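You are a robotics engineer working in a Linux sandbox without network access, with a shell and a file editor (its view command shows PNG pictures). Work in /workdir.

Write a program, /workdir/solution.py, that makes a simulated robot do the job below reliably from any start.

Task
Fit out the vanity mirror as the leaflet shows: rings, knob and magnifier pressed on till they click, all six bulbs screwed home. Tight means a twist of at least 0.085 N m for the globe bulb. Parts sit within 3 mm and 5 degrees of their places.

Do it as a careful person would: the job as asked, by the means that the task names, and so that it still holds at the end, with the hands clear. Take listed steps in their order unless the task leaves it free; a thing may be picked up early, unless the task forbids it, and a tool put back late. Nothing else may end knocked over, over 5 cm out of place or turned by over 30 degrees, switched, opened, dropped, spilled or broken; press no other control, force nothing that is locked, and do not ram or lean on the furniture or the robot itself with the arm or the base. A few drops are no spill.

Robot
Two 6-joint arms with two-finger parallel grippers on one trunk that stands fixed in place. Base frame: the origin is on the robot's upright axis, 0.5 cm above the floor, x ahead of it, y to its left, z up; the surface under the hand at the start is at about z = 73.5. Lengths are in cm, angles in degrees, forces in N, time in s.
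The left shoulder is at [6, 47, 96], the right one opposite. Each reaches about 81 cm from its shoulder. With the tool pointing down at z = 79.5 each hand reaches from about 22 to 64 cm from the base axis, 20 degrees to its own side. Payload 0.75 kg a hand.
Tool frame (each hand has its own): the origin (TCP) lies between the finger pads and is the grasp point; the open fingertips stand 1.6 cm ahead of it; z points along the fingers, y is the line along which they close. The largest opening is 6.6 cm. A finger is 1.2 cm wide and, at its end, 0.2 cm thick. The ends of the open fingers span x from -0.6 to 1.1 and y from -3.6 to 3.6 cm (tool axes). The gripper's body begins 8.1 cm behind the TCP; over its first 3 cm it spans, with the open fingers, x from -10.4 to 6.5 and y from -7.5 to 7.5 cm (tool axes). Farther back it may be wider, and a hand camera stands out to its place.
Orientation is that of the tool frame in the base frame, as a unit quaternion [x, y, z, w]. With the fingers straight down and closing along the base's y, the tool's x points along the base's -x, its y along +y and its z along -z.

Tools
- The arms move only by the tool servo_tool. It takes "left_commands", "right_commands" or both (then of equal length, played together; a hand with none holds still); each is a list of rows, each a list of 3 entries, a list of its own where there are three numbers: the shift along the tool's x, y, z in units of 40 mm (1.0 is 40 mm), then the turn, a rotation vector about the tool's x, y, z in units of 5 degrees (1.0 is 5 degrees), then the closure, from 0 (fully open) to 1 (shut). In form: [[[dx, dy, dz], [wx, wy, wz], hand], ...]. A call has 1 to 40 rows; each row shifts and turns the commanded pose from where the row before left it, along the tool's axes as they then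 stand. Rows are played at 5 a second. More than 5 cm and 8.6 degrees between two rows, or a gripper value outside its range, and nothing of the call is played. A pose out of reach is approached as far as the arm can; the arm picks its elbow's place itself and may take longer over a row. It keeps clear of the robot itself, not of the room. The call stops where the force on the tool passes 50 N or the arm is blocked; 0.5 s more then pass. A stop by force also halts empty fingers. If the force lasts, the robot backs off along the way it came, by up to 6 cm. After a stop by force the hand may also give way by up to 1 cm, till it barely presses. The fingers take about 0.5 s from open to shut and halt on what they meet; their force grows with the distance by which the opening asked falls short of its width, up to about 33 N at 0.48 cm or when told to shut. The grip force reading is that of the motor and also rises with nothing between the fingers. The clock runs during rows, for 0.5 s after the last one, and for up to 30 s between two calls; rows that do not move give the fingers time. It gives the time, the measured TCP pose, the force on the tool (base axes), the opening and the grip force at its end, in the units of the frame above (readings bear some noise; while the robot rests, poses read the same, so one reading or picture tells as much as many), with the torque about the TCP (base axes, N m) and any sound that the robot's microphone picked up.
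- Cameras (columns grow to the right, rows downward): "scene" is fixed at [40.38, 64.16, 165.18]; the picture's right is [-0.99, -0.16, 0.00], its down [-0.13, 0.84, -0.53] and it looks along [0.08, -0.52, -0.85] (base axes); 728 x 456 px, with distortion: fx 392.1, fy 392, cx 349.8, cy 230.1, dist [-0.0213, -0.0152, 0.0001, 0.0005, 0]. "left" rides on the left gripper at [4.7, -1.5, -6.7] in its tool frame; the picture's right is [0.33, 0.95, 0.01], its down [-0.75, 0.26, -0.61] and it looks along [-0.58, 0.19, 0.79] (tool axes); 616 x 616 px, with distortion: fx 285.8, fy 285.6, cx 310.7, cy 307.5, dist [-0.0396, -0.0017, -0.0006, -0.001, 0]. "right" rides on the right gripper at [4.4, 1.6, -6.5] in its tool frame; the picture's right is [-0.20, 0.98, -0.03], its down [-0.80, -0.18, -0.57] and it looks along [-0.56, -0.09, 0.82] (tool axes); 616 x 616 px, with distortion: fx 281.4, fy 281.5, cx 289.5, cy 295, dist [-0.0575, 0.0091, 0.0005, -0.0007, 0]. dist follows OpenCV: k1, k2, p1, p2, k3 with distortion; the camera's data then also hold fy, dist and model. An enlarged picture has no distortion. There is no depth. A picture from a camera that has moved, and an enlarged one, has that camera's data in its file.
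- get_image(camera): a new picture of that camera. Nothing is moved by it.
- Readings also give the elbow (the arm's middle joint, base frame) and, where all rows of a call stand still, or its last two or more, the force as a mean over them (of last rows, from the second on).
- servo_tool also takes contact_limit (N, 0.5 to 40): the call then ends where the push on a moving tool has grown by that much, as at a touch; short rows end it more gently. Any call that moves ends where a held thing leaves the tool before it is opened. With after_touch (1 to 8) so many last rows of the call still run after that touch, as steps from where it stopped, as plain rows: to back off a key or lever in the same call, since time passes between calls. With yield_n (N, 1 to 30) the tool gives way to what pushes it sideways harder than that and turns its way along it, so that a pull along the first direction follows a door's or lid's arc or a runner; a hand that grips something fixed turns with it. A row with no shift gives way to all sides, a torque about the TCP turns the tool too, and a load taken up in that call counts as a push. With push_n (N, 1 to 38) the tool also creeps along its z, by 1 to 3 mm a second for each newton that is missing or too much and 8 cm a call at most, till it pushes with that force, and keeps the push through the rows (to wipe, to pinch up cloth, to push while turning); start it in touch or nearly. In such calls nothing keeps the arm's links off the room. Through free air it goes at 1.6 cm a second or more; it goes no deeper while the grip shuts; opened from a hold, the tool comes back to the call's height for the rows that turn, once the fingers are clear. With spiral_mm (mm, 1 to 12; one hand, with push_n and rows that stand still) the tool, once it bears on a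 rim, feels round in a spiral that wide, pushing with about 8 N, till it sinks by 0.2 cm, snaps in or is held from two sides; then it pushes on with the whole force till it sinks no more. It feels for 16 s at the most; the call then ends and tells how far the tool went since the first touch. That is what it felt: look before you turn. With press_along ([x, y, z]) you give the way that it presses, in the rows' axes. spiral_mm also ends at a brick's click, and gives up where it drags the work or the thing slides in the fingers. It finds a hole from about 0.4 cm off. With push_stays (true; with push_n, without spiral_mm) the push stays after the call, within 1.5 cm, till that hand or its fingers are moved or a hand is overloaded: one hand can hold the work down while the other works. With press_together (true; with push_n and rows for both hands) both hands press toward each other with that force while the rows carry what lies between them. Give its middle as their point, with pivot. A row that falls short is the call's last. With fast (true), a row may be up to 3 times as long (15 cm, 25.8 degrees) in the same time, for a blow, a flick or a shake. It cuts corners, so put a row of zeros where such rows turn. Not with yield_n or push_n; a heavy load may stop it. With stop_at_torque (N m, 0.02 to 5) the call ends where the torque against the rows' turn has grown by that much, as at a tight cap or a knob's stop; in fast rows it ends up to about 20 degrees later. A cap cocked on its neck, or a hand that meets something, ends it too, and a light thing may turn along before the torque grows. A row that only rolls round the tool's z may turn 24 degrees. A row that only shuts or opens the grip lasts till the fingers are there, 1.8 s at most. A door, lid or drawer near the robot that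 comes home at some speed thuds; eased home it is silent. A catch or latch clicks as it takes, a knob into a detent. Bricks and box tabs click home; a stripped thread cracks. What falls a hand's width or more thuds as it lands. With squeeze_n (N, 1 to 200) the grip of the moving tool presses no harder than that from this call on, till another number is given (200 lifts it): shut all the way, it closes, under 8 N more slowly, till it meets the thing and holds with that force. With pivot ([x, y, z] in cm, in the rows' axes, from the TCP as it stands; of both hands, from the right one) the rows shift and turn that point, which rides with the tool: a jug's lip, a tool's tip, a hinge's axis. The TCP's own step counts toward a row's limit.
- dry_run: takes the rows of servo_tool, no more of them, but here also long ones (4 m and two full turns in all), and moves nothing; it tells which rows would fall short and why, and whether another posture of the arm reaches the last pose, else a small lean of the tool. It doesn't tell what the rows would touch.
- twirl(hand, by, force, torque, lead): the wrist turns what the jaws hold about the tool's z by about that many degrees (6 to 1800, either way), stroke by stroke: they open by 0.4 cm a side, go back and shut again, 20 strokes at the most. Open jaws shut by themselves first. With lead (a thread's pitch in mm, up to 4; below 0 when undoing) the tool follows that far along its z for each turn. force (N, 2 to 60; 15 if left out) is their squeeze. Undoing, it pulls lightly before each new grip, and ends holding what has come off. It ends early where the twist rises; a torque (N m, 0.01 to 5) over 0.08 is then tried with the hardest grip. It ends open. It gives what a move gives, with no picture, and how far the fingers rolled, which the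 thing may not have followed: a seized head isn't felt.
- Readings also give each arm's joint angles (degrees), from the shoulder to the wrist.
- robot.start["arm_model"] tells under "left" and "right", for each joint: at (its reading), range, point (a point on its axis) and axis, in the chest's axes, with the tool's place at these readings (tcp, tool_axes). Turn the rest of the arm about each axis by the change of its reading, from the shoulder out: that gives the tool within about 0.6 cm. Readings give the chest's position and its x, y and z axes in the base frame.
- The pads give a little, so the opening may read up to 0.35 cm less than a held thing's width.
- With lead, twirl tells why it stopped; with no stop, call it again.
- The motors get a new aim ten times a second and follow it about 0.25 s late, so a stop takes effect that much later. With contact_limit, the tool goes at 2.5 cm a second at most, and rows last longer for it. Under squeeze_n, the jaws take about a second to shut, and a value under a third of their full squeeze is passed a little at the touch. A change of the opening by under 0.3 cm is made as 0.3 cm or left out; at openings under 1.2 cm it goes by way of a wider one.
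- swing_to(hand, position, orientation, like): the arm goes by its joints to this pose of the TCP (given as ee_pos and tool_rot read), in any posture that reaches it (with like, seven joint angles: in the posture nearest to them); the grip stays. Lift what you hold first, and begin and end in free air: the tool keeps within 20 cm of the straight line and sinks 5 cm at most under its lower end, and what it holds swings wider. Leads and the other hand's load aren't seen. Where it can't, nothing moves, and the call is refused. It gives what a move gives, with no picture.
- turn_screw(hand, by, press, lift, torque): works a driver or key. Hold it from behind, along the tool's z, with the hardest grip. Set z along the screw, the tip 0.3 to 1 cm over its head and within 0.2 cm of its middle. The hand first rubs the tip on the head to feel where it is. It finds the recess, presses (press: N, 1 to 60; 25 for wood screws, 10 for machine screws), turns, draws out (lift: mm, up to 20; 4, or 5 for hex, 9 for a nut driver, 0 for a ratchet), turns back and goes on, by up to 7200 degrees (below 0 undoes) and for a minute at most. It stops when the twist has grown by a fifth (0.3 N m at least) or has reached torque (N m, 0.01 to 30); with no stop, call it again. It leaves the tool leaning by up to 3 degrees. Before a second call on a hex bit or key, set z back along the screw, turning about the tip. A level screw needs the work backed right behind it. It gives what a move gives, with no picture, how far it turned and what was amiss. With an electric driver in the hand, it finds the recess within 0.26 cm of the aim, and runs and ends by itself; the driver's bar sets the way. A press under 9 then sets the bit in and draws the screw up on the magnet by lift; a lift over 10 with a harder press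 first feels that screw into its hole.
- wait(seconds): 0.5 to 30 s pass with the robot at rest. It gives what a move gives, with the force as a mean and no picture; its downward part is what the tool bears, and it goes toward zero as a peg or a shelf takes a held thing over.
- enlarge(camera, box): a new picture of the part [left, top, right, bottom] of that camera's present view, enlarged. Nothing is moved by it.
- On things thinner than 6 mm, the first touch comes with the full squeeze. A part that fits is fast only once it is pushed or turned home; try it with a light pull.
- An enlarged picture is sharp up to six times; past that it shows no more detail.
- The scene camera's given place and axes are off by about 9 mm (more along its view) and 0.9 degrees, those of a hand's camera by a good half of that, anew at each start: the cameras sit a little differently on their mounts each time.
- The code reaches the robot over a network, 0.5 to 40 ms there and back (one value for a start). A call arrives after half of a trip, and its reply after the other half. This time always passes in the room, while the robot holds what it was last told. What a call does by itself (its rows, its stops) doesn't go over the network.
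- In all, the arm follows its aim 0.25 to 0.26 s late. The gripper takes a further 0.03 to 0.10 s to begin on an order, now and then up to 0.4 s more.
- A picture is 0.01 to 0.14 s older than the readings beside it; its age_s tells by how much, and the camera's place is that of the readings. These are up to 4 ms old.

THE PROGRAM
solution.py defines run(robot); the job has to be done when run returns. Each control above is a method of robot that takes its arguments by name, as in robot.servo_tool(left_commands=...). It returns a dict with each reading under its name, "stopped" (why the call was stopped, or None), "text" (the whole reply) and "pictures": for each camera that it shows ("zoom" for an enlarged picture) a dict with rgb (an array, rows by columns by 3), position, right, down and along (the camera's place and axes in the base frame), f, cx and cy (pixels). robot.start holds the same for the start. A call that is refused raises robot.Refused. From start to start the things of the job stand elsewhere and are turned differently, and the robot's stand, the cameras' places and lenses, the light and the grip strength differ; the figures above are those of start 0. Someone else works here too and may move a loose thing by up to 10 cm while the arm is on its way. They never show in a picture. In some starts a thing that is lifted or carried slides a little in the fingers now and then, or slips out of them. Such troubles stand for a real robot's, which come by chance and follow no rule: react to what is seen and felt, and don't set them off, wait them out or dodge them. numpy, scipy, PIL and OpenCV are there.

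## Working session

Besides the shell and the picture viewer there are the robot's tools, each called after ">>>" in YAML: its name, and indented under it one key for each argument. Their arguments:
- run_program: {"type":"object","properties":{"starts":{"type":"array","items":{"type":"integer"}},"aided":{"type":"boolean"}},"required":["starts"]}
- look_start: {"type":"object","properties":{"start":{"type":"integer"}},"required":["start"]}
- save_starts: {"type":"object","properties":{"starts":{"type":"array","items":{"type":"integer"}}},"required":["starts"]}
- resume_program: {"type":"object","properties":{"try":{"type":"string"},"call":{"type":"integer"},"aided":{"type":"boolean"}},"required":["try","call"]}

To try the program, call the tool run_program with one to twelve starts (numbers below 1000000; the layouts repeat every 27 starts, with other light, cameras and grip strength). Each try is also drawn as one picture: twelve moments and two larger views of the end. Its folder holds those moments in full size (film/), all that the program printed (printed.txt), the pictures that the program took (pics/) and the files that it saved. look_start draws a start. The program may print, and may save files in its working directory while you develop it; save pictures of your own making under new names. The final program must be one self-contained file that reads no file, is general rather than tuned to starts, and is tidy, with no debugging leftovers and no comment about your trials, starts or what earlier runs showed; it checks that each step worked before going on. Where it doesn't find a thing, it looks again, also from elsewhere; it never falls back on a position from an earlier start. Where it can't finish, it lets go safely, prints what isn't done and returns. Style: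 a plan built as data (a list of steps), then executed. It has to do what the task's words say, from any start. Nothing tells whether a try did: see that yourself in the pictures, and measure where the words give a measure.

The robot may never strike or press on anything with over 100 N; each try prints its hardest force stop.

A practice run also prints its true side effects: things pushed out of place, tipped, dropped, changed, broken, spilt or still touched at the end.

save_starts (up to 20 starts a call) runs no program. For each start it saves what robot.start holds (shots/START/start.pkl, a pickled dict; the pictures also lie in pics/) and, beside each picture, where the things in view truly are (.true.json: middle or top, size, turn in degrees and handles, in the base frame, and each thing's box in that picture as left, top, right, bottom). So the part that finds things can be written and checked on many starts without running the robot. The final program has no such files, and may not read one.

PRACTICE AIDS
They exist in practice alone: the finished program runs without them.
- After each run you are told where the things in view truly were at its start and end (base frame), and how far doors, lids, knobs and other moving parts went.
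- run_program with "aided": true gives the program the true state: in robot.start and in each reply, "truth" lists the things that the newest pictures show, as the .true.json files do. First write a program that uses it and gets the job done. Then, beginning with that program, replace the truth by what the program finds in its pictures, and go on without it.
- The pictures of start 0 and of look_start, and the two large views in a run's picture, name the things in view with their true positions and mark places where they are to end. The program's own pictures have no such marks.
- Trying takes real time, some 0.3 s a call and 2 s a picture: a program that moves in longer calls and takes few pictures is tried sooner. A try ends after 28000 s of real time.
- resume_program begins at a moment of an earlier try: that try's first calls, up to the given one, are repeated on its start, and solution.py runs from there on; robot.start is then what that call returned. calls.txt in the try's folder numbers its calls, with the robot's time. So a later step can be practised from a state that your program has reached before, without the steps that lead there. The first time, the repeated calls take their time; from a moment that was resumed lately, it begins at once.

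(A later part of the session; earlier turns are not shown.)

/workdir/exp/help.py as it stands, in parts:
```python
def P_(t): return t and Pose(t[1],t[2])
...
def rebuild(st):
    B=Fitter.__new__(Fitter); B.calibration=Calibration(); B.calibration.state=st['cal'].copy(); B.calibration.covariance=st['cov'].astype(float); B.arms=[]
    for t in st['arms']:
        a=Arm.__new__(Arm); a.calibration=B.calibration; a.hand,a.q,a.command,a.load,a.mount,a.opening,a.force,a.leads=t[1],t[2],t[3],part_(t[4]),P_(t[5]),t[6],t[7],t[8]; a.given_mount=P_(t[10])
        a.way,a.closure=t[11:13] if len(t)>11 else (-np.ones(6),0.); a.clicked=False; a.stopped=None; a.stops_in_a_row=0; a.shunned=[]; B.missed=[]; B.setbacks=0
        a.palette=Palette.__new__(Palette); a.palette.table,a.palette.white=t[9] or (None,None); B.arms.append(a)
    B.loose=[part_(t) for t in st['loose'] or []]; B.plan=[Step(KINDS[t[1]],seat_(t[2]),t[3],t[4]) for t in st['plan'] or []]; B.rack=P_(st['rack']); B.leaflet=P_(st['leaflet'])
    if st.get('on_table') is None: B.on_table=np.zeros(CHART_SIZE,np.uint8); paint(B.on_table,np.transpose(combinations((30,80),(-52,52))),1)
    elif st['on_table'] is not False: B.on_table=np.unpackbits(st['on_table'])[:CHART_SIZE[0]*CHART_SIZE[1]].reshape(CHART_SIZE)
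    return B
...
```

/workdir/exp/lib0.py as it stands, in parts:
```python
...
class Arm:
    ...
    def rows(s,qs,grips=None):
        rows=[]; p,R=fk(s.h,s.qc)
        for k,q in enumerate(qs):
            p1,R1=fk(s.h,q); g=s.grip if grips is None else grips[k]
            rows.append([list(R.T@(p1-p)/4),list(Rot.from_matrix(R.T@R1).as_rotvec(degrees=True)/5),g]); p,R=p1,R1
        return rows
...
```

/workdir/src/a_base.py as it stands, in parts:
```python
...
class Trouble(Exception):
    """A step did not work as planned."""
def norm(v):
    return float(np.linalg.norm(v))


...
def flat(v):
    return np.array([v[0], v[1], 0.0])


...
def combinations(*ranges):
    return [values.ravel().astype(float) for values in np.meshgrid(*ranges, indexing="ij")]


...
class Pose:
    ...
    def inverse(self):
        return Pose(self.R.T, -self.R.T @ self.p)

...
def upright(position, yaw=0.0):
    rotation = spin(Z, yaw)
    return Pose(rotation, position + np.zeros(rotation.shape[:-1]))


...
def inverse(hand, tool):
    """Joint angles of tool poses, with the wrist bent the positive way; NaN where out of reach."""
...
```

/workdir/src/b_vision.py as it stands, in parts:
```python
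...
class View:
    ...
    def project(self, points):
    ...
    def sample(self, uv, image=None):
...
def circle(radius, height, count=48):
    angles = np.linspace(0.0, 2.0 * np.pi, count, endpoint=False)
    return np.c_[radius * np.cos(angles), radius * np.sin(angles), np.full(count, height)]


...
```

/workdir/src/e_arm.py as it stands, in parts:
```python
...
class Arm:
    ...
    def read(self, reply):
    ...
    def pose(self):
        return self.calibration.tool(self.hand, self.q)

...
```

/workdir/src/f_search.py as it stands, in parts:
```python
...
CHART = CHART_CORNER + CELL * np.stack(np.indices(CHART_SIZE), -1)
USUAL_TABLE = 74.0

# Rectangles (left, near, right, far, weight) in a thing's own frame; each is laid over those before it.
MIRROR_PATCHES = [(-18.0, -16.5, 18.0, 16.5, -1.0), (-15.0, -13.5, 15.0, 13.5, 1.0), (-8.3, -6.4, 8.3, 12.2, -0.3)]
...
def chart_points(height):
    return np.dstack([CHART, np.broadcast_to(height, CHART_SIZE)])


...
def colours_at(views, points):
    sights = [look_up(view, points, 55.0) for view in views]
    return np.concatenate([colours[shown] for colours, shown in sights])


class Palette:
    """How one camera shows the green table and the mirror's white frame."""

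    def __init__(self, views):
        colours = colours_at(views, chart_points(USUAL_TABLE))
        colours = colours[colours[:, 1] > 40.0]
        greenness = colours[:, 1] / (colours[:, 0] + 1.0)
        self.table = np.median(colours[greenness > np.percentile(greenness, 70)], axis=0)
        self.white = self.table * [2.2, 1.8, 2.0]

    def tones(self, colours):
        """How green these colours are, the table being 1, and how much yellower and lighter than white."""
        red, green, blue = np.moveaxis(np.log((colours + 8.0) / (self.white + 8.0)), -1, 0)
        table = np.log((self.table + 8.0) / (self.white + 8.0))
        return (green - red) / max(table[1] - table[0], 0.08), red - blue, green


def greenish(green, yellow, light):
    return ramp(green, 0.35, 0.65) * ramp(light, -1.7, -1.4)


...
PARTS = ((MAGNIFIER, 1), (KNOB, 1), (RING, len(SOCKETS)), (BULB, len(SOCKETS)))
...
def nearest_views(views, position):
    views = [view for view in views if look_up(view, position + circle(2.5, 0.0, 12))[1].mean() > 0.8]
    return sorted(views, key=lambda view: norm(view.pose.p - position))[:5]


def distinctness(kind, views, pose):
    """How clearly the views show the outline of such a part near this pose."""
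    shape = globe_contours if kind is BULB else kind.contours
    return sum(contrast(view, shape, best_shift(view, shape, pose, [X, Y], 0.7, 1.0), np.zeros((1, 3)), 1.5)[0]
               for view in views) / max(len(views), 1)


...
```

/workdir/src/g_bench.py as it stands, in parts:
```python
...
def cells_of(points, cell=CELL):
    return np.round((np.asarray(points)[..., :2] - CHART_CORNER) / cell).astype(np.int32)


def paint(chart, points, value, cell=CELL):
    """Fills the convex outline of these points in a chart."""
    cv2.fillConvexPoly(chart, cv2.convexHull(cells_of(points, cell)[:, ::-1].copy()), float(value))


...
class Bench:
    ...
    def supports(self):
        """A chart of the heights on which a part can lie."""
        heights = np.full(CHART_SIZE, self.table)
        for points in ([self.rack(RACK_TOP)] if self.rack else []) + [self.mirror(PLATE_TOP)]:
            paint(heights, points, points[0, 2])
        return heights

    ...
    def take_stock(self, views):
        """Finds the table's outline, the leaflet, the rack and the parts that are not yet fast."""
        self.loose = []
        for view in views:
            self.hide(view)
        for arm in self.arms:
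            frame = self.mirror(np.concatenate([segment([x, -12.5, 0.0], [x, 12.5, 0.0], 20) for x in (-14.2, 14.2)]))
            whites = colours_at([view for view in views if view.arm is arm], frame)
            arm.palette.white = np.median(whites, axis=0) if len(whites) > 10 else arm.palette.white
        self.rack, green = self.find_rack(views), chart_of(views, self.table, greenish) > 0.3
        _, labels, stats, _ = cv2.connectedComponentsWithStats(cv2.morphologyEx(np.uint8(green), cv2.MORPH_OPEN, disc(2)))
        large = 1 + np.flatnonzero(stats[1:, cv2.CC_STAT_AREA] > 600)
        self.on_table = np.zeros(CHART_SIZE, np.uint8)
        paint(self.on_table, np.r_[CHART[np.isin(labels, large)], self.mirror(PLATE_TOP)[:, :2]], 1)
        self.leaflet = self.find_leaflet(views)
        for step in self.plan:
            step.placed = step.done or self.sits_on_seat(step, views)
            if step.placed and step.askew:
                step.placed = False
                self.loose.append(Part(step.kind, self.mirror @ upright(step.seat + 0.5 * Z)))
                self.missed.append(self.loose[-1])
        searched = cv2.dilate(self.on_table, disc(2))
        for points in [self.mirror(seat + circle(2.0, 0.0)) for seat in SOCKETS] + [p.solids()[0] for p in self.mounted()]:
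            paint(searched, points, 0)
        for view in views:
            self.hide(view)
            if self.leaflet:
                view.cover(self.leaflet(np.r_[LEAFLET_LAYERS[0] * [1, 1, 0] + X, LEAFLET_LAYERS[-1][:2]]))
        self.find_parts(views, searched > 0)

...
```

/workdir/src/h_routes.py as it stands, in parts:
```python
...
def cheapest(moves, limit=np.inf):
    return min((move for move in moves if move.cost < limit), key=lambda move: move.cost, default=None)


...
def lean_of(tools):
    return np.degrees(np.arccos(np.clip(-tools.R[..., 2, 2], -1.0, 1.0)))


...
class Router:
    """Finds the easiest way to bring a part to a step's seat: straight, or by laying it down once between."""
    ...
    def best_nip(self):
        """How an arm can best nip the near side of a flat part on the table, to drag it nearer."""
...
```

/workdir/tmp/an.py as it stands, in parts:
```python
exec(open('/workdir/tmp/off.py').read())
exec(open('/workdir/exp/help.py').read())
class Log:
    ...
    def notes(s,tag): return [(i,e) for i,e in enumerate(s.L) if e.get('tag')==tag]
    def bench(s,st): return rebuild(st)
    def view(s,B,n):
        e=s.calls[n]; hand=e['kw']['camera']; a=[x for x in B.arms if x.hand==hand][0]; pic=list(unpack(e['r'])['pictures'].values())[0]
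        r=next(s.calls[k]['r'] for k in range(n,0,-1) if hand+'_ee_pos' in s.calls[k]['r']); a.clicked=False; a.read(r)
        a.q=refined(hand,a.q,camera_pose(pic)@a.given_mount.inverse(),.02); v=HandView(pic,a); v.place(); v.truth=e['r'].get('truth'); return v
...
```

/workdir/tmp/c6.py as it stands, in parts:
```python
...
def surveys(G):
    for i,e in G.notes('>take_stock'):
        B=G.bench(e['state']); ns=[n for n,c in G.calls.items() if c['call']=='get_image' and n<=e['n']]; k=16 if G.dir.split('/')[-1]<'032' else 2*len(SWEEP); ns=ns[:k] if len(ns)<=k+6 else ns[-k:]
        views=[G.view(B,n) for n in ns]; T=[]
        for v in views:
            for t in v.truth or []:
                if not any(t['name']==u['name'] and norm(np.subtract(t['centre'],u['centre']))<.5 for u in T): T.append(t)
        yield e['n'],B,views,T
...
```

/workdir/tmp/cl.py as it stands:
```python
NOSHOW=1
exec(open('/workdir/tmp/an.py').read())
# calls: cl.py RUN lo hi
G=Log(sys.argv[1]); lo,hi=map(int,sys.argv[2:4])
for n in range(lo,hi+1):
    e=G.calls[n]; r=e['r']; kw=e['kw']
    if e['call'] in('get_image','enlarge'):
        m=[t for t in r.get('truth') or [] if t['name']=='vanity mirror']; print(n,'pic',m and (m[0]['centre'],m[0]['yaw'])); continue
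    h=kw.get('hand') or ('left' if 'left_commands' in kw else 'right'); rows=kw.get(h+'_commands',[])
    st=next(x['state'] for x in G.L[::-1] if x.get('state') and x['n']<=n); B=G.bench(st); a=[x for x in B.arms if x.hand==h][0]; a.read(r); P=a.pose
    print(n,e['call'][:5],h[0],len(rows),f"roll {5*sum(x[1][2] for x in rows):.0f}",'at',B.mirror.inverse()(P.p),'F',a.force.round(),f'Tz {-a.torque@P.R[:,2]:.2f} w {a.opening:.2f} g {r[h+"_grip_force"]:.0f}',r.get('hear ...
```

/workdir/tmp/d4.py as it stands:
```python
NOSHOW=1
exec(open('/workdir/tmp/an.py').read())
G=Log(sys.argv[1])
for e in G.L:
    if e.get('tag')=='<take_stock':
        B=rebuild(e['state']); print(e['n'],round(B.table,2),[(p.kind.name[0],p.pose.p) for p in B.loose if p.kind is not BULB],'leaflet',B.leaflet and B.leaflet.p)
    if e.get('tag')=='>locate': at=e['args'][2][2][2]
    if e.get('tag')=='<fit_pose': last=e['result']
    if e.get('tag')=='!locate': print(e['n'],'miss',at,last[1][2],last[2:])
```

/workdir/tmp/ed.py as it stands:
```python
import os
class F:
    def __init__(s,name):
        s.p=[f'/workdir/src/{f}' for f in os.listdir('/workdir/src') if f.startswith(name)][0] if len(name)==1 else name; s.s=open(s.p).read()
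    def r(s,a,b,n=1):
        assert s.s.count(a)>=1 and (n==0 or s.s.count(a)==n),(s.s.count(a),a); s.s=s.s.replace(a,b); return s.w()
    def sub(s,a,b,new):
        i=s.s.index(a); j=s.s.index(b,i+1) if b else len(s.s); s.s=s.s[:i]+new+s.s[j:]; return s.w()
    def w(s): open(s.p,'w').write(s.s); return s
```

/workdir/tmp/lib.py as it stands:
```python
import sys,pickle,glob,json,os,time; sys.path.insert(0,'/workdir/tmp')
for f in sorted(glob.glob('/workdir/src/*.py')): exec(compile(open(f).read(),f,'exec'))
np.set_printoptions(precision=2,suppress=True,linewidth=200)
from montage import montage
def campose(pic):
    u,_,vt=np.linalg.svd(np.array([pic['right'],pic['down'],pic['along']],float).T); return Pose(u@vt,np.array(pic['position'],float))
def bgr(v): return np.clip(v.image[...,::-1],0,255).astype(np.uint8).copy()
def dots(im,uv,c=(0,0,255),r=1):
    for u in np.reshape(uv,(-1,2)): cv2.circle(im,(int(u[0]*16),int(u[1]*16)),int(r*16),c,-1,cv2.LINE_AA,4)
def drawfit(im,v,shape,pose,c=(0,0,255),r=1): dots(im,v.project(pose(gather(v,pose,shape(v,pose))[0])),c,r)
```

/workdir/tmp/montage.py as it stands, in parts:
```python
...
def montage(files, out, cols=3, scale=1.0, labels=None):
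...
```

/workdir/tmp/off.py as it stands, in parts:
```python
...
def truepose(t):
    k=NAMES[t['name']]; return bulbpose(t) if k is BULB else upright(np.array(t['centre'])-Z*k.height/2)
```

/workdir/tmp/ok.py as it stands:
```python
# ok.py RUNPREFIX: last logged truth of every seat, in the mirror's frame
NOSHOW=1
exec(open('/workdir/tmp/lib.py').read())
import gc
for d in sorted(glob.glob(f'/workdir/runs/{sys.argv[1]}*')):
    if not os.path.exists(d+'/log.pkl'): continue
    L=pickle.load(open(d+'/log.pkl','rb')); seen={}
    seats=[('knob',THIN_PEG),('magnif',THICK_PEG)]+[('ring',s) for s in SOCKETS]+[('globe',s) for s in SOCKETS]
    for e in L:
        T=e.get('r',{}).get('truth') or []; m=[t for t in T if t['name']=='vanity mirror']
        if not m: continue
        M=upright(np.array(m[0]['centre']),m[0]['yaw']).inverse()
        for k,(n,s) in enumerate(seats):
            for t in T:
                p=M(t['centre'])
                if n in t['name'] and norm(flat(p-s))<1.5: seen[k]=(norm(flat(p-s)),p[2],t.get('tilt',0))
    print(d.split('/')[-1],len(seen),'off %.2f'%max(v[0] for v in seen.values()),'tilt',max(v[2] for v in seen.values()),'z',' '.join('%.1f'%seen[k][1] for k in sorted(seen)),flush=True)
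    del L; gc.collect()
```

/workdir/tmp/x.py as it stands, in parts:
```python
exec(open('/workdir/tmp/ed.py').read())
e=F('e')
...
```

```bash
cd /workdir && rm -rf bak/src_ctx11b && cp -r src bak/src_ctx11b; python tmp/ok.py 063 2>&1 | tail -13; python tmp/d4.py 063_start462 | sed 's/array//g' | head -8; cat > tmp/s1.py <<'E'
NOSHOW=1
src=open('/workdir/tmp/c6.py').read().split("if __name__")[0]; exec(src)
G=Log(sys.argv[1])
for n,B,views,T in surveys(G):
    B.take_stock(views)
    for a in B.arms: print(a.hand,a.palette.table,a.palette.white)
    montage([bgr(views[k]) for k in (1,3,6,11,12,13,16,17,18)],'tmp/m0.png',3,.65,[str(k) for k in range(9)]); break
E
python tmp/s1.py 063_start462
```

```text
063_start454 14 off 0.15 tilt 0 z 1.4 1.3 1.2 1.2 1.2 1.2 1.2 1.2 3.8 3.8 3.8 3.8 3.8 3.8
063_start456 14 off 0.06 tilt 0 z 1.3 1.2 1.1 1.1 1.1 1.1 1.1 1.1 3.7 3.7 3.7 3.7 3.7 3.7
063_start460 12 off 0.15 tilt 0 z 1.4 1.3 1.2 1.2 1.2 1.2 1.2 1.2 3.8 3.8 3.8 3.8
063_start462 8 off 0.08 tilt 0 z 1.1 1.1 1.1 1.1 3.7 3.7 3.7 3.7
063_start463 14 off 0.10 tilt 0 z 1.4 1.3 1.2 1.2 1.2 1.2 1.2 1.2 3.8 3.8 3.8 3.8 3.8 3.8
063_start467 14 off 0.11 tilt 0 z 1.4 1.3 1.2 1.2 1.2 1.2 1.2 1.2 3.8 3.8 3.8 3.8 3.8 3.8
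063_start470 10 off 0.11 tilt 0 z 1.4 1.3 1.2 1.2 1.2 1.2 1.2 1.2 3.8 3.8
063_start478 14 off 0.16 tilt 0 z 1.4 1.3 1.2 1.2 1.2 1.2 1.2 1.2 3.8 3.8 3.8 3.8 3.8 3.8
063_start481 14 off 0.10 tilt 0 z 1.4 1.3 1.2 1.2 1.2 1.2 1.2 1.2 3.8 3.8 3.8 3.8 3.8 3.8
063_start483 14 off 0.13 tilt 0 z 1.3 1.2 1.1 1.1 1.1 1.1 1.1 1.1 3.7 3.7 3.7 3.7 3.7 3.7
063_start489 14 off 0.17 tilt 0 z 1.3 1.2 1.1 1.1 1.1 1.1 1.1 1.1 3.7 3.7 3.7 3.7 3.7 3.7
063_start490 14 off 0.17 tilt 0 z 1.4 1.3 1.2 1.2 1.2 1.2 1.2 1.2 3.8 3.8 3.8 3.8 3.8 3.8
58 73.88 [('r', ([ 56.  , -27.5 ,  73.88])), ('r', ([ 65.5 , -24.  ,  73.88])), ('r', ([ 41.  , -25.5 ,  73.88])), ('m', ([ 34.  , -21.  ,  76.48]))] leaflet [ 73.5  -17.5   73.88]
104 73.9 [('r', ([ 56. , -27.5,  73.9])), ('r', ([ 65.5, -24. ,  73.9])), ('r', ([ 40.5, -25. ,  73.9])), ('m', ([ 34. , -21. ,  76.5]))] leaflet [ 73.5 -17.5  73.9]
150 73.92 [('r', ([ 65.5 , -24.  ,  73.92])), ('m', ([ 57.  , -23.  ,  76.52]))] leaflet [ 73.   -17.5   73.92]
196 73.96 [('r', ([ 65.5 , -24.  ,  73.96])), ('r', ([ 56.  , -27.5 ,  73.96])), ('r', ([ 40.5 , -24.  ,  73.96])), ('k', ([ 34.  , -22.5 ,  73.96])), ('m', ([ 52.  , -23.5 ,  76.56]))] leaflet [ 73.5  -17.5   73.96]
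201 miss [ 34.   -22.5   73.96] [ 35.94 -23.75  73.96] (0.08130081300813005, 4)
251 73.97 [('r', ([ 56.  , -27.5 ,  73.97])), ('r', ([ 65.5 , -24.  ,  73.97])), ('r', ([ 41.  , -25.5 ,  73.97])), ('k', ([ 54.  , -25.  ,  73.97])), ('m', ([ 34.  , -21.  ,  76.57])), ('r', ([ 63.  , -32.5 ,  73.97]))] leaflet [ 73.5  -17.5   73.97]
256 miss [ 54.   -25.    73.97] [ 55.1  -22.9   73.99] (0.19067796610169485, 9)
306 73.98 [('r', ([ 65.5 , -24.  ,  73.98])), ('r', ([ 56.  , -25.  ,  73.98])), ('r', ([ 40.  , -23.5 ,  73.98])), ('k', ([ 52.5 , -25.  ,  73.98])), ('r', ([61.  , 13.5 , 73.98])), ('r', ([58.  , 17.  , 76.08])), ('m', ([ 48.  , -22.  ,  76.58]))] leaflet [ 73.   -18.    73.98]
left [115.18 135.23 108.27] [254.61 254.78 253.12]
right [118.45 124.2  100.6 ] [254.77 254.51 253.84]
```

View /workdir/tmp/m0.png

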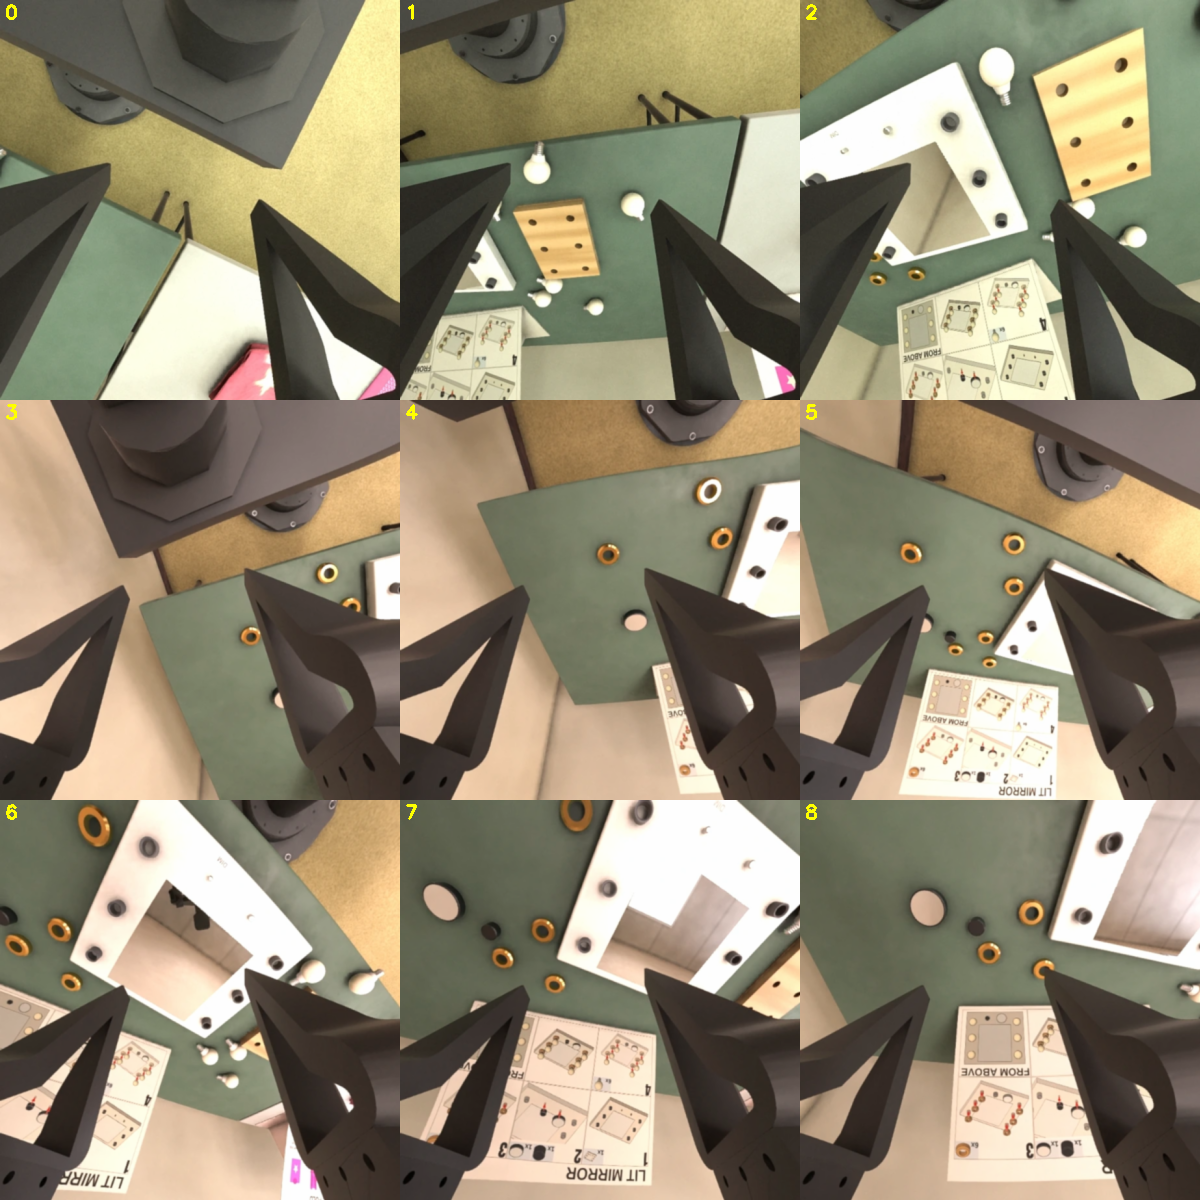

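```bash
cd /workdir && cat > tmp/s2.py <<'E'
NOSHOW=1
src=open('/workdir/tmp/c6.py').read().split("if __name__")[0]; exec(src)
out=[]; ds=sorted(glob.glob('runs/03[578]_*')+glob.glob('runs/04[678]_*')+glob.glob('runs/05[78]_*')+glob.glob('runs/063_*'))
for d in ds[int(sys.argv[1])::2]:
    if not os.path.exists(d+'/log.pkl'): continue
    G=Log(d); n,B,views,T=next(surveys(G)); B2=rebuild(G.notes('<take_stock')[0][1]['state'])
    for a,a2 in zip(B.arms,B2.arms):
        vs=[v for v in views if v.arm is a]
        pl=np.median(colours_at(vs,np.transpose(combinations(np.arange(10,17.),np.r_[np.arange(-30,-15.),np.arange(15,30.)],(82.5,)))),0)
        pts=np.array([[.5,s*(3.3+.25*b),1.6-b] for s in(-1,1) for b in(.5,.8,1.1,1.4)])
        fg=np.median(np.concatenate([v.sample(v.project((v.pose@a.mount.inverse())(pts))) for v in vs]),0)
        out.append((d,a.hand,a2.palette.table,a2.palette.white,pl,fg))
pickle.dump(out,open(f'tmp/s2_{sys.argv[1]}.pkl','wb'))
E
(python tmp/s2.py 0 & python tmp/s2.py 1; wait) 2>&1 | tail; cat > tmp/s3.py <<'E'
import pickle,numpy as np
np.set_printoptions(precision=3,suppress=True,linewidth=200)
D=pickle.load(open('tmp/s2_0.pkl','rb'))+pickle.load(open('tmp/s2_1.pkl','rb'))
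t,w,p,f=(np.array([d[k] for d in D]) for k in range(2,6)); L=lambda c:np.log(c+8); gr=lambda c:L(c)[:,1]-L(c)[:,0]; rb=lambda c:L(c)[:,0]-L(c)[:,2]
u=w.max(1)<248; print(len(D),u.sum(),np.percentile(w.max(1),[0,10,50,70,80,90]))
for name,m in (('unsat',u),('sat',~u)):
    for n,c in (('table',t),('platform',p),('finger',f)):
        print(name,n,'gr',np.percentile((gr(c)-gr(w))[m],[0,5,50,95,100]),'rb',np.percentile((rb(c)-rb(w))[m],[0,5,50,95,100]),'light',np.percentile((L(c)-L(w))[m,1],[0,5,50,95,100]))
    print(name,'table-platform',np.percentile((gr(t)-gr(p))[m],[0,5,50,95,100]))
for k in np.argsort(gr(t)-gr(w))[:10]: print(D[k][0],D[k][1],t[k].round(),w[k].round(),p[k].round(),(gr(t)-gr(w))[k].round(3),(gr(t)-gr(p))[k].round(3))
E
python tmp/s3.py
```

```text
214 143 [173.562 211.095 237.417 249.193 253.362 254.393]
unsat table gr [0.087 0.119 0.177 0.232 0.256] rb [-0.149 -0.106 -0.023  0.06   0.098] light [-0.856 -0.787 -0.591 -0.409 -0.366]
unsat platform gr [-0.052 -0.025  0.002  0.025  0.034] rb [-0.08  -0.066 -0.034  0.005  0.052] light [-1.342 -1.23  -0.975 -0.747 -0.663]
unsat finger gr [-0.07  -0.046 -0.016  0.026  0.047] rb [-0.015  0.023  0.075  0.12   0.152] light [-1.692 -1.644 -1.525 -1.395 -1.318]
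unsat table-platform [0.108 0.128 0.175 0.222 0.252]
sat table gr [0.045 0.074 0.155 0.237 0.261] rb [-0.116 -0.084  0.015  0.11   0.151] light [-0.922 -0.815 -0.647 -0.486 -0.399]
sat platform gr [-0.111 -0.073 -0.009  0.035  0.065] rb [-0.06  -0.051  0.002  0.077  0.143] light [-1.315 -1.239 -0.971 -0.788 -0.74 ]
sat finger gr [-0.118 -0.096 -0.029  0.019  0.071] rb [0.033 0.042 0.112 0.18  0.247] light [-1.707 -1.68  -1.559 -1.425 -1.366]
sat table-platform [0.1   0.124 0.161 0.213 0.231]
runs/063_start462 right [118. 124. 101.] [255. 254. 254.] [132. 117. 113.] 0.045 0.156
runs/035_start293 right [109. 114.  88.] [255. 251. 225.] [105.  95.  88.] 0.054 0.141
runs/058_start411 right [116. 117.  96.] [250. 235. 227.] [104.  94.  91.] 0.069 0.1
runs/058_start411 left [122. 127. 104.] [255. 247. 238.] [74. 67. 66.] 0.069 0.139
runs/037_start304 left [114. 123.  92.] [254. 253. 231.] [84. 77. 72.] 0.078 0.145
runs/038_start304 left [114. 123.  92.] [254. 253. 230.] [83. 77. 71.] 0.079 0.139
runs/038_start304 right [103. 108.  86.] [255. 244. 232.] [110. 100.  98.] 0.084 0.126
runs/037_start304 right [103. 108.  86.] [254. 243. 229.] [111. 101.  98.] 0.087 0.128
runs/057_start407 left [112. 121.  99.] [232. 227. 219.] [65. 61. 59.] 0.087 0.132
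runs/048_start383 right [106. 116.  94.] [251. 251. 239.] [95. 92. 89.] 0.089 0.124
```

```bash
cd /workdir && cat > tmp/s4.py <<'E'
NOSHOW=1
src=open('/workdir/tmp/c6.py').read().split("if __name__")[0]; exec(src)
# first-survey check over all logs: s4.py part tag
out=[]; ds=sorted(glob.glob('runs/03[2578]_*')+glob.glob('runs/04[678]_*')+glob.glob('runs/05[78]_*')+glob.glob('runs/06[3-9]_*')+glob.glob('runs/07*_*'))
EV={}; oe=evidence_of
def evidence_of(kind,*a): EV[kind]=oe(kind,*a); return EV[kind].copy()
for d in ds[int(sys.argv[1])::2]:
    if not os.path.exists(d+'/log.pkl'): continue
    G=Log(d)
    if 1 not in G.calls: continue
    n,B,views,T=next(surveys(G))
    for a in B.arms: a.palette=Palette([v for v in views if v.arm is a])
    B.take_stock(views); rows=[]
    for p in B.loose:
        c=cells_of(p.pose.p); ev=EV[p.kind][c[0]-2:c[0]+3,c[1]-2:c[1]+3].max()
        ts=[norm(flat(truepose(t).p-p.pose.p)) for t in T if NAMES.get(t['name']) is p.kind]
        rows.append((p.kind.name,ev,ev*distinctness(p.kind,nearest_views(views,p.pose.p),upright(p.pose.p))/p.kind.distinctness,min(ts) if len(ts)==dict(PARTS)[p.kind] else -1,p.pose.p))
    out.append((d,rows,B.on_table.sum(),B.rack is not None,B.leaflet is not None))
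pickle.dump(out,open(f'tmp/s4_{sys.argv[2]}_{sys.argv[1]}.pkl','wb'))
E
cat > tmp/s5.py <<'E'
import pickle,sys,numpy as np
np.set_printoptions(precision=2,suppress=True,linewidth=200)
for tag in sys.argv[1:]:
    D=sorted(sum((pickle.load(open(f'tmp/s4_{tag}_{k}.pkl','rb')) for k in(0,1)),[]),key=lambda d:d[0]); print(tag,len(D),'area',np.percentile([d[2] for d in D],[0,2,5,50,100]))
    for k in('knob','magnifier','ring','bulb'):
        R=np.array([r[1:3] for d in D for r in d[1] if r[0]==k and r[3]<2.5]); print(' ',k,len(R),'ev',np.percentile(R[:,0],[0,2,10,50]),'clear',np.percentile(R[:,1],[0,2,10,50]))
    for d in D:
        bad=[(r[0],round(r[1],2),r[4]) for r in d[1] if r[3]>2.5]
        if bad or len(d[1])<14 or not d[3] or not d[4]: print('  ',d[0],len(d[1]),d[2:],bad)
E
export OMP_NUM_THREADS=1; time (python tmp/s4.py 0 old & python tmp/s4.py 1 old; wait) 2>&1 | tail -5; python tmp/s5.py old
```

```text
Still running in the background as job /tmp/bash_jobs.1000/f4592c33ee07 (pid 14440).
```

```bash
cd /workdir && cat /tmp/bash_jobs.1000/f4592c33ee07/stdout; python - <<'E'
exec(open('/workdir/tmp/ed.py').read())
f=F('f')
f.sub("class Palette:","def greenish",'''def unclipped(colours, neutral):
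    """These colours with their overexposed channels raised till they are as light, for this neutral colour, as
    the lightest channel."""
    return np.where(colours > 247.0, neutral * np.max(colours / neutral, axis=-1, keepdims=True), colours)


class Palette:
    """How one camera shows the green table, the robot's grey platform and the mirror's white frame."""

    def __init__(self, views):
        colours = colours_at(views, chart_points(USUAL_TABLE))
        colours = colours[colours[:, 1] > 40.0]
        greenness = colours[:, 1] / (colours[:, 0] + 1.0)
        self.table = np.median(colours[greenness > np.percentile(greenness, 70)], axis=0)
        self.grey = np.median(colours_at(views, ON_THE_PLATFORM), axis=0) * [1.015, 1.0, 0.98]
        self.white = self.table * [2.2, 1.8, 2.0]

    def learn_white(self, colours):
        if len(colours) > 10:
            self.white = unclipped(np.median(colours, axis=0), self.grey)

    def tones(self, colours):
        """How green these colours are, the table being 1, and how much yellower and lighter than white."""
        red, green, blue = np.moveaxis(np.log((unclipped(colours, self.white) + 8.0) / (self.white + 8.0)), -1, 0)
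        table = np.log((self.table + 8.0) / (self.white + 8.0))
        return (green - red) / max(table[1] - table[0], 0.08), red - blue, green


''')
f.r("USUAL_TABLE = 74.0\n","USUAL_TABLE = 74.0\nON_THE_PLATFORM = np.transpose(combinations(range(10, 17), (*range(-30, -15), *range(15, 30)), (82.5,)))\n")
F('g').r('''            whites = colours_at([view for view in views if view.arm is arm], frame)
            arm.palette.white = np.median(whites, axis=0) if len(whites) > 10 else arm.palette.white
''','''            arm.palette.learn_white(colours_at([view for view in views if view.arm is arm], frame))
''')
F('/workdir/exp/help.py').r("B.arms.append(a)","a.palette.grey=a.palette.white; B.arms.append(a)")
E
export OMP_NUM_THREADS=1; (python tmp/s4.py 0 new & python tmp/s4.py 1 new; wait) 2>&1 | tail -5; python tmp/s5.py new
```

```text
old 119 area [24249.   32980.68 33104.8  33488.   36681.  ]
  knob 119 ev [0.52 0.55 0.61 0.75] clear [1.11 1.34 1.44 1.86]
  magnifier 118 ev [0.52 0.59 0.67 0.76] clear [3.3  4.03 4.37 5.39]
  ring 712 ev [0.73 0.85 0.88 0.92] clear [1.49 1.65 1.78 2.  ]
  bulb 712 ev [0.62 0.76 0.84 0.92] clear [1.44 1.72 1.91 2.23]
   runs/057_start401 13 (np.uint64(33212), True, True) []
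   runs/063_start462 12 (np.uint64(24249), True, True) []
   runs/063_start489 13 (np.uint64(33607), True, True) [('magnifier', np.float64(0.74), array([69.5 , 10.  , 73.87]))]
Still running in the background as job /tmp/bash_jobs.1000/247c955966b6 (pid 14510).
```

```bash
cd /workdir && tail -n +9 /tmp/bash_jobs.1000/247c955966b6/stdout; cat > tmp/s6.py <<'E'
NOSHOW=1
src=open('/workdir/tmp/c6.py').read().split("if __name__")[0]; exec(src)
ims=[]
for run,xy in (('063_start489',(69.5,10)),('057_start401',None)):
    G=Log(run); n,B,views,T=next(surveys(G))
    for a in B.arms: a.palette=Palette([v for v in views if v.arm is a])
    B.take_stock(views)
    miss=[truepose(t).p for t in T if t['name'] in NAMES and not any(p.kind is NAMES[t['name']] and norm(p.pose.p-truepose(t).p)<2.5 for p in B.loose)]; print(run,miss)
    q=np.r_[xy,B.table] if xy else miss[0]; c=cells_of(q)
    for kind,_ in PARTS:
        ev=evidence_of(kind,views,B.supports(),B.on_table>0); w=ev[c[0]-4:c[0]+5,c[1]-4:c[1]+5]; k=np.array(np.unravel_index(w.argmax(),w.shape))+c-4; p=np.r_[CHART[tuple(k)],B.supports()[tuple(k)]+kind.lying]
        print(kind.name,p,w.max().round(2),round(distinctness(kind,nearest_views(views,p),upright(p))*w.max()/kind.distinctness,2),ev.max().round(2))
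    for v in nearest_views(views,q+Z)[:4]:
        u=v.project(q[None]+Z)[0].astype(int); b=cv2.copyMakeBorder(bgr(v),90,90,90,90,0); ims.append(cv2.resize(b[u[1]:u[1]+180,u[0]:u[0]+180],(300,300)))
montage(ims,'tmp/m0.png',4,1,[str(i) for i in range(len(ims))])
E
python tmp/s6.py
```

```text
new 119 area [33103.   33193.08 33268.6  33517.   36681.  ]
  knob 119 ev [0.52 0.54 0.62 0.73] clear [1.11 1.35 1.43 1.83]
  magnifier 119 ev [0.52 0.59 0.67 0.75] clear [3.3  4.03 4.36 5.33]
  ring 714 ev [0.73 0.84 0.88 0.92] clear [1.49 1.65 1.78 1.99]
  bulb 713 ev [0.68 0.77 0.85 0.92] clear [1.44 1.73 1.92 2.24]
   runs/057_start401 13 (np.uint64(33270), True, True) []
063_start489 []
magnifier [69.5  10.   73.87] 0.74 3.72 0.75
knob [68.    8.5  73.87] 0.61 0.69 0.9
ring [68.   12.   73.87] 0.18 0.22 0.96
bulb [69.   10.5  75.87] 0.7 1.67 0.84
057_start401 [array([45.49, 36.02, 77.54])]
magnifier [45.   35.5  75.69] 0.15 0.5 0.85
knob [43.5  37.   73.59] 0.15 0.19 0.91
ring [45.   34.   75.69] 0.75 0.7 0.96
bulb [44.5  36.   77.69] 0.77 1.95 0.96
```

View /workdir/tmp/m0.png

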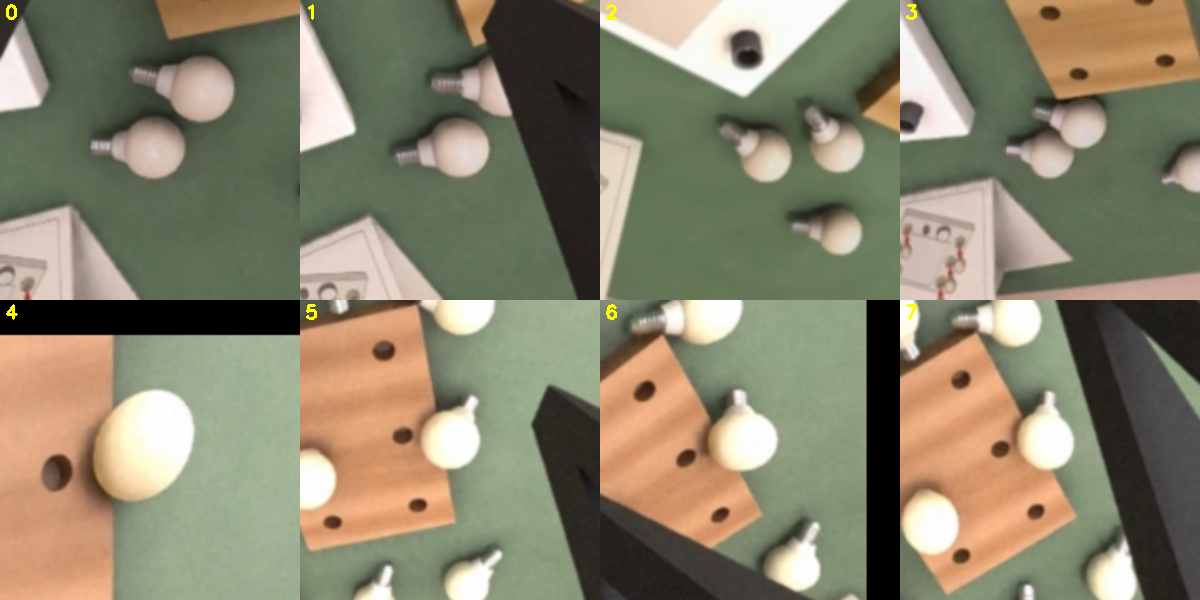

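```bash
cd /workdir && python - <<'E'
exec(open('/workdir/tmp/ed.py').read())
F('g').r("                paint(evidence[kind], pose(circle(1.5, 0.0)), 0.0)\n","                evidence[kind][np.linalg.norm(chart_points(supports + kind.lying) - pose.p, axis=-1) < 1.7] = 0.0\n")
F('h').r('''        if not cheapest(moves):
            raise Trouble(f"no {kind.name} lies where it can be taken")
''','').r("to drag it nearer.","to drag it nearer; None if it can't.")
F('i').r('''        """Nips a part that lies too far off for a grip, and drags it over the table toward the arm."""
        for _ in range(2):
            move = Router(self, step).best_nip()
''','''        """Nips a part that lies too far off for a grip, and drags it over the table toward the arm. What is
        out of reach time and again may not be such a part at all, and is passed over in later searches."""
        for _ in range(2):
            move = Router(self, step).best_nip()
            if move is None:
                self.missed += [part for part in self.loose if part.kind is step.kind and self.setbacks > 1]
                raise Trouble(f"no {step.kind.name} lies where it can be taken")
''')
E
python tmp/s6.py | grep start; python tmp/an.py 063_start463 | grep -B12 -A6 -i "force" | cut -c1-170 | head -40;  python tmp/an.py 063_start481 | grep -v -E "mirror|load" | grep -B5 -A3 recover | cut -c1-170 | head -40; python tmp/an.py 061_start454 150 240| grep -v -E "mirror|load" | grep -B5 -A3 recover | cut -c1-170
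```

```text
063_start489 []
057_start401 []
187  mirror True 0.99 228 [-0.01 -0.    0.   -0.  ]
187  load 0.95 123 [ 0.02  0.   -0.02 -0.08  0.67 -0.07] w3.60
190  mirror True 0.97 229 [ 0.    0.01  0.   -0.  ]
190  load 0.92 117 [-0.01 -0.    0.    0.09 -0.41 -0.03] w3.60
194  mirror True 0.95 294 [ 0.   -0.    0.   -0.01]
194  load 0.92 118 [-0.01 -0.    0.01  0.12 -0.18 -0.  ] w3.60
196  mirror True 0.96 216 [-0.   -0.01  0.    0.  ]
196  load 0.96 124 [ 0.02  0.   -0.01 -0.17  0.63 -0.1 ] w3.60
199  mirror True 0.96 203 [-0.01 -0.01  0.    0.01]
199  load 0.80 104 [-0.    0.   -0.    0.06 -0.13  0.02] w3.60
201   press
205  mirror True 0.88 265 [ 0.06 -0.01 -0.    0.  ]
      217 stopped in row 3 (right hand): the force on the tool passed its limit at 52 N (the readings are from after the stop); the commanded pose is now the measured one
219 == ring [11.6  0.5] t 345
219 move 0.7 right [ 31.   -14.5   74.04] lean 0  
224 !locate the ring is no longer where it was
224   recover
274  mirror True 0.93 415 [-0.01  0.05  0.01  0.11]
274  mirror True 0.90 472 [-0.   -0.01 -0.    0.03]
58 move 23.3 right [64.03 -4.29 75.52] lean 40 relay [ 46.   -54.    75.63]
63  locate 0.95 [-0.08  0.    0.03  5.25  0.86  2.65]
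      67 stopped in row 3 (right hand): the held thing left the tool; the commanded pose is now the measured one None
67   recover
117 move 25.6 right [63.97 -3.7  75.49] lean 40 relay [ 46.   -45.    75.63]
122  locate 1.00 [-0.11 -0.06  0.04  1.41  0.61 -1.22]
127   lay_down
--
352   press
      363 None snap
365 == ring [11.6  0.5] t 559
365 move 0.7 right [ 48.5  -21.5   73.63] lean 0  
374  locate 0.96 [0.3  0.05 0.06 0.   0.   0.  ]
378   recover
428 == ring [11.6  0.5] t 640
428 move 0.7 right [ 42.5  -23.    73.71] lean 0  
433  locate 0.94 [0.27 0.17 0.02 0.   0.   0.  ]
159   press
      168 None snap
170 == ring [-11.6   0.5] t 274
170 move 2.0 right [ 35.5 -44.5  73.7] lean 15  
175  locate 0.93 [0.26 0.2  0.   0.   0.   0.  ]
179   recover
229 == ring [-11.6   0.5] t 346
229 move 1.9 right [ 48.5  -21.5   73.71] lean 15  
234  locate 0.87 [0.28 0.06 0.   0.   0.   0.  ]Traceback (most recent call last):
  File "/workdir/tmp/s6.py", line 9, in <module>
    q=np.r_[xy,B.table] if xy else miss[0]; c=cells_of(q)
                                   ~~~~^^^
IndexError: list index out of range
```

```bash
cd /workdir && python tmp/cl.py 063_start481 62 68; python tmp/cl.py 063_start481 123 127; python tmp/cl.py 063_start463 206 219; cat > tmp/hh.py <<'E'
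NOSHOW=1
exec(open('/workdir/tmp/an.py').read())
# high holds: where the globe was in the tool when the fingers shut
for d in sorted(sum((glob.glob(f'/workdir/runs/{r}_*') for r in sys.argv[1:]),[])):
    G=Log(d)
    for i,e in G.notes('>pick'):
        m=e['args'][1]
        if m[3][1]!='bulb' or norm(m[4][2])<1.: continue
        seg=[]
        for x in G.L[i:]:
            seg.append(x)
            if x.get('tag') in('<pick','!pick'): break
        shut=next((x for x in seg if x['call']=='servo_tool' and list(x['kw'].values())[0][-1][2]==1.0),None)
        if not shut: continue
        lo=next(x for x in seg if x.get('tag')=='<locate'); B=G.bench(lo['state']); a=[a for a in B.arms if a.hand==m[2]][0]; a.read(G.calls[shut['n']-1]['r']); P=P_(lo['result'])
        print(d[-12:],shut['n'],P_(m[4]).inverse().p,a.pose.inverse()(P.p),'lean',lean_of(a.pose).round(),'ytilt',a.pose.R[2,1].round(2),'axis',a.pose.R.T@P.R[:,2],'w',shut['r'][m[2]+'_grip_width'],G.calls[shut['n']+1]['r'][m[2]+'_grip_width'],seg[-1]['tag'])
E
python tmp/hh.py 063
```

```text
62 servo r 4 roll 1 at [-17.12   1.58   5.06] F [ 3.  3. -2.] Tz -0.05 w 6.59 g 0  
63 pic ([43.3, -4.1, 75.7], -179.0)
64 servo r 3 roll 0 at [-17.21   1.58   5.13] F [ 4.  3. -2.] Tz -0.03 w 5.22 g 0  
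65 servo r 8 roll 1 at [-19.09   0.9    0.75] F [-11.  -9.   4.] Tz -0.01 w 5.22 g 0  
66 servo r 6 roll 0 at [-19.11   0.91   0.75] F [-8. -6.  4.] Tz -0.02 w 4.14 g 12  
67 servo r 7 roll 0 at [-18.91   1.29   3.15] F [2. 2. 0.] Tz -0.03 w 1.37 g 0  stopped in row 3 (right hand): the held thing left the tool;
68 servo r 3 roll 0 at [-18.88   1.24   3.16] F [ 4.  3. -0.] Tz 0.00 w 3.44 g 0  
123 servo r 3 roll 0 at [-17.64   2.14   4.7 ] F [ 7.  5. -2.] Tz -0.02 w 5.22 g 0  
124 servo r 8 roll 2 at [-19.1    0.66   0.88] F [-11.  -8.   4.] Tz -0.04 w 5.18 g 0  
125 servo r 6 roll 0 at [-19.07   0.53   0.72] F [-4. -3.  2.] Tz -0.05 w 3.55 g 11  
126 servo r 7 roll -0 at [-18.93   0.71   5.47] F [ 7.  4. -3.] Tz -0.01 w 3.55 g 11  
127 pic ([43.3, -4.1, 75.7], -179.0)
206 servo r 4 roll 0 at [11.31  9.08  9.  ] F [-13.  -9.  -1.] Tz 0.00 w 5.02 g 0  
207 servo r 3 roll 0 at [11.26  9.1   8.98] F [-7. -5.  0.] Tz 0.03 w 2.81 g 0  
208 servo r 11 roll 1 at [11.33  9.25  3.26] F [3. 2. 2.] Tz -0.00 w 2.81 g 0  
209 servo r 4 roll 0 at [11.36  9.28  3.12] F [ 9.  4. 14.] Tz -0.04 w 2.87 g 2  
210 servo r 4 roll -0 at [11.35  9.29  3.12] F [-4. -3. 12.] Tz -0.05 w 2.89 g 3  
211 servo r 4 roll 1 at [11.4   9.28  3.1 ] F [ 9.  7. 16.] Tz 0.00 w 2.91 g 3  
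212 servo r 4 roll -0 at [11.39  9.29  3.11] F [-9. -6. 15.] Tz -0.04 w 2.91 g 3  
213 servo r 4 roll 1 at [11.42  9.25  3.11] F [-5. -2. 20.] Tz -0.00 w 2.89 g 2  
214 servo r 4 roll 0 at [11.44  9.25  3.11] F [15. 12. 26.] Tz 0.05 w 2.89 g 2  
215 servo r 4 roll -0 at [11.43  9.26  3.1 ] F [12.  8. 29.] Tz -0.03 w 2.89 g 2  
216 servo r 4 roll -0 at [11.43  9.25  3.09] F [ 1.  1. 31.] Tz -0.12 w 2.89 g 2  
217 servo r 4 roll 0 at [11.38  9.29  3.08] F [15.  7. 49.] Tz -0.00 w 2.87 g 2 snap stopped in row 3 (right hand): the force on the tool passed 
218 servo r 2 roll -1 at [11.43  9.32  3.2 ] F [6. 4. 0.] Tz -0.00 w 2.81 g 0  
219 servo r 6 roll -1 at [11.37  9.55  7.1 ] F [-1. -0. -4.] Tz 0.01 w 2.81 g 0  
063_start454 66 [0.35 0.   2.2 ] [ 0.08 -0.03  2.13] lean 39.0 ytilt -0.24 axis [-0.58  0.81 -0.05] w 3.52 3.49 <pick
063_start456 382 [ 0.35 -0.    1.7 ] [ 0.38 -0.12  1.71] lean 38.0 ytilt 0.01 axis [-0.71 -0.63  0.32] w 3.8 3.8 <pick
063_start460 421 [ 0.35 -0.    1.2 ] [0.21 0.09 1.26] lean 29.0 ytilt -0.39 axis [ 0.94 -0.32  0.11] w 3.65 3.65 <pick
063_start462 1798 [0.35 0.   1.7 ] [-0.04  0.2   1.62] lean 39.0 ytilt 0.4 axis [ 0.6   0.68 -0.41] w 3.68 3.68 <pick
063_start463 84 [0.35 0.   1.2 ] [0.29 0.06 1.37] lean 35.0 ytilt -0.3 axis [0.84 0.53 0.07] w 3.83 3.83 <pick
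063_start463 507 [0.35 0.   1.2 ] [0.34 0.   1.22] lean 26.0 ytilt 0.39 axis [-0.85  0.51  0.11] w 3.74 3.74 <pick
063_start470 445 [ 0.35 -0.    1.7 ] [ 0.07 -0.11  1.54] lean 45.0 ytilt -0.36 axis [-0.89  0.35  0.3 ] w 3.73 3.73 <pick
063_start478 493 [0.35 0.   1.2 ] [0.56 0.03 1.18] lean 26.0 ytilt 0.37 axis [ 0.61 -0.65 -0.45] w 3.83 3.83 <pick
063_start481 66 [ 0.35 -0.    2.2 ] [-0.06 -0.09  1.96] lean 41.0 ytilt -0.14 axis [-0.58  0.81 -0.05] w 4.14 1.37 !pick
063_start481 125 [ 0.35 -0.    2.2 ] [-0.04 -0.09  2.1 ] lean 40.0 ytilt -0.2 axis [-0.71  0.7   0.08] w 3.55 3.55 <pick
063_start489 483 [ 0.35 -0.    1.7 ] [0.1  0.13 1.5 ] lean 40.0 ytilt 0.22 axis [ 0.52  0.73 -0.44] w 3.76 3.76 <pick
063_start490 66 [ 0.35 -0.    1.7 ] [0.5  0.06 1.62] lean 35.0 ytilt -0.37 axis [0.9  0.42 0.05] w 3.82 3.82 <pick
063_start490 485 [ 0.35 -0.    1.2 ] [0.22 0.05 1.08] lean 23.0 ytilt 0.34 axis [-0.93  0.36  0.11] w 3.64 3.64 <pick
```

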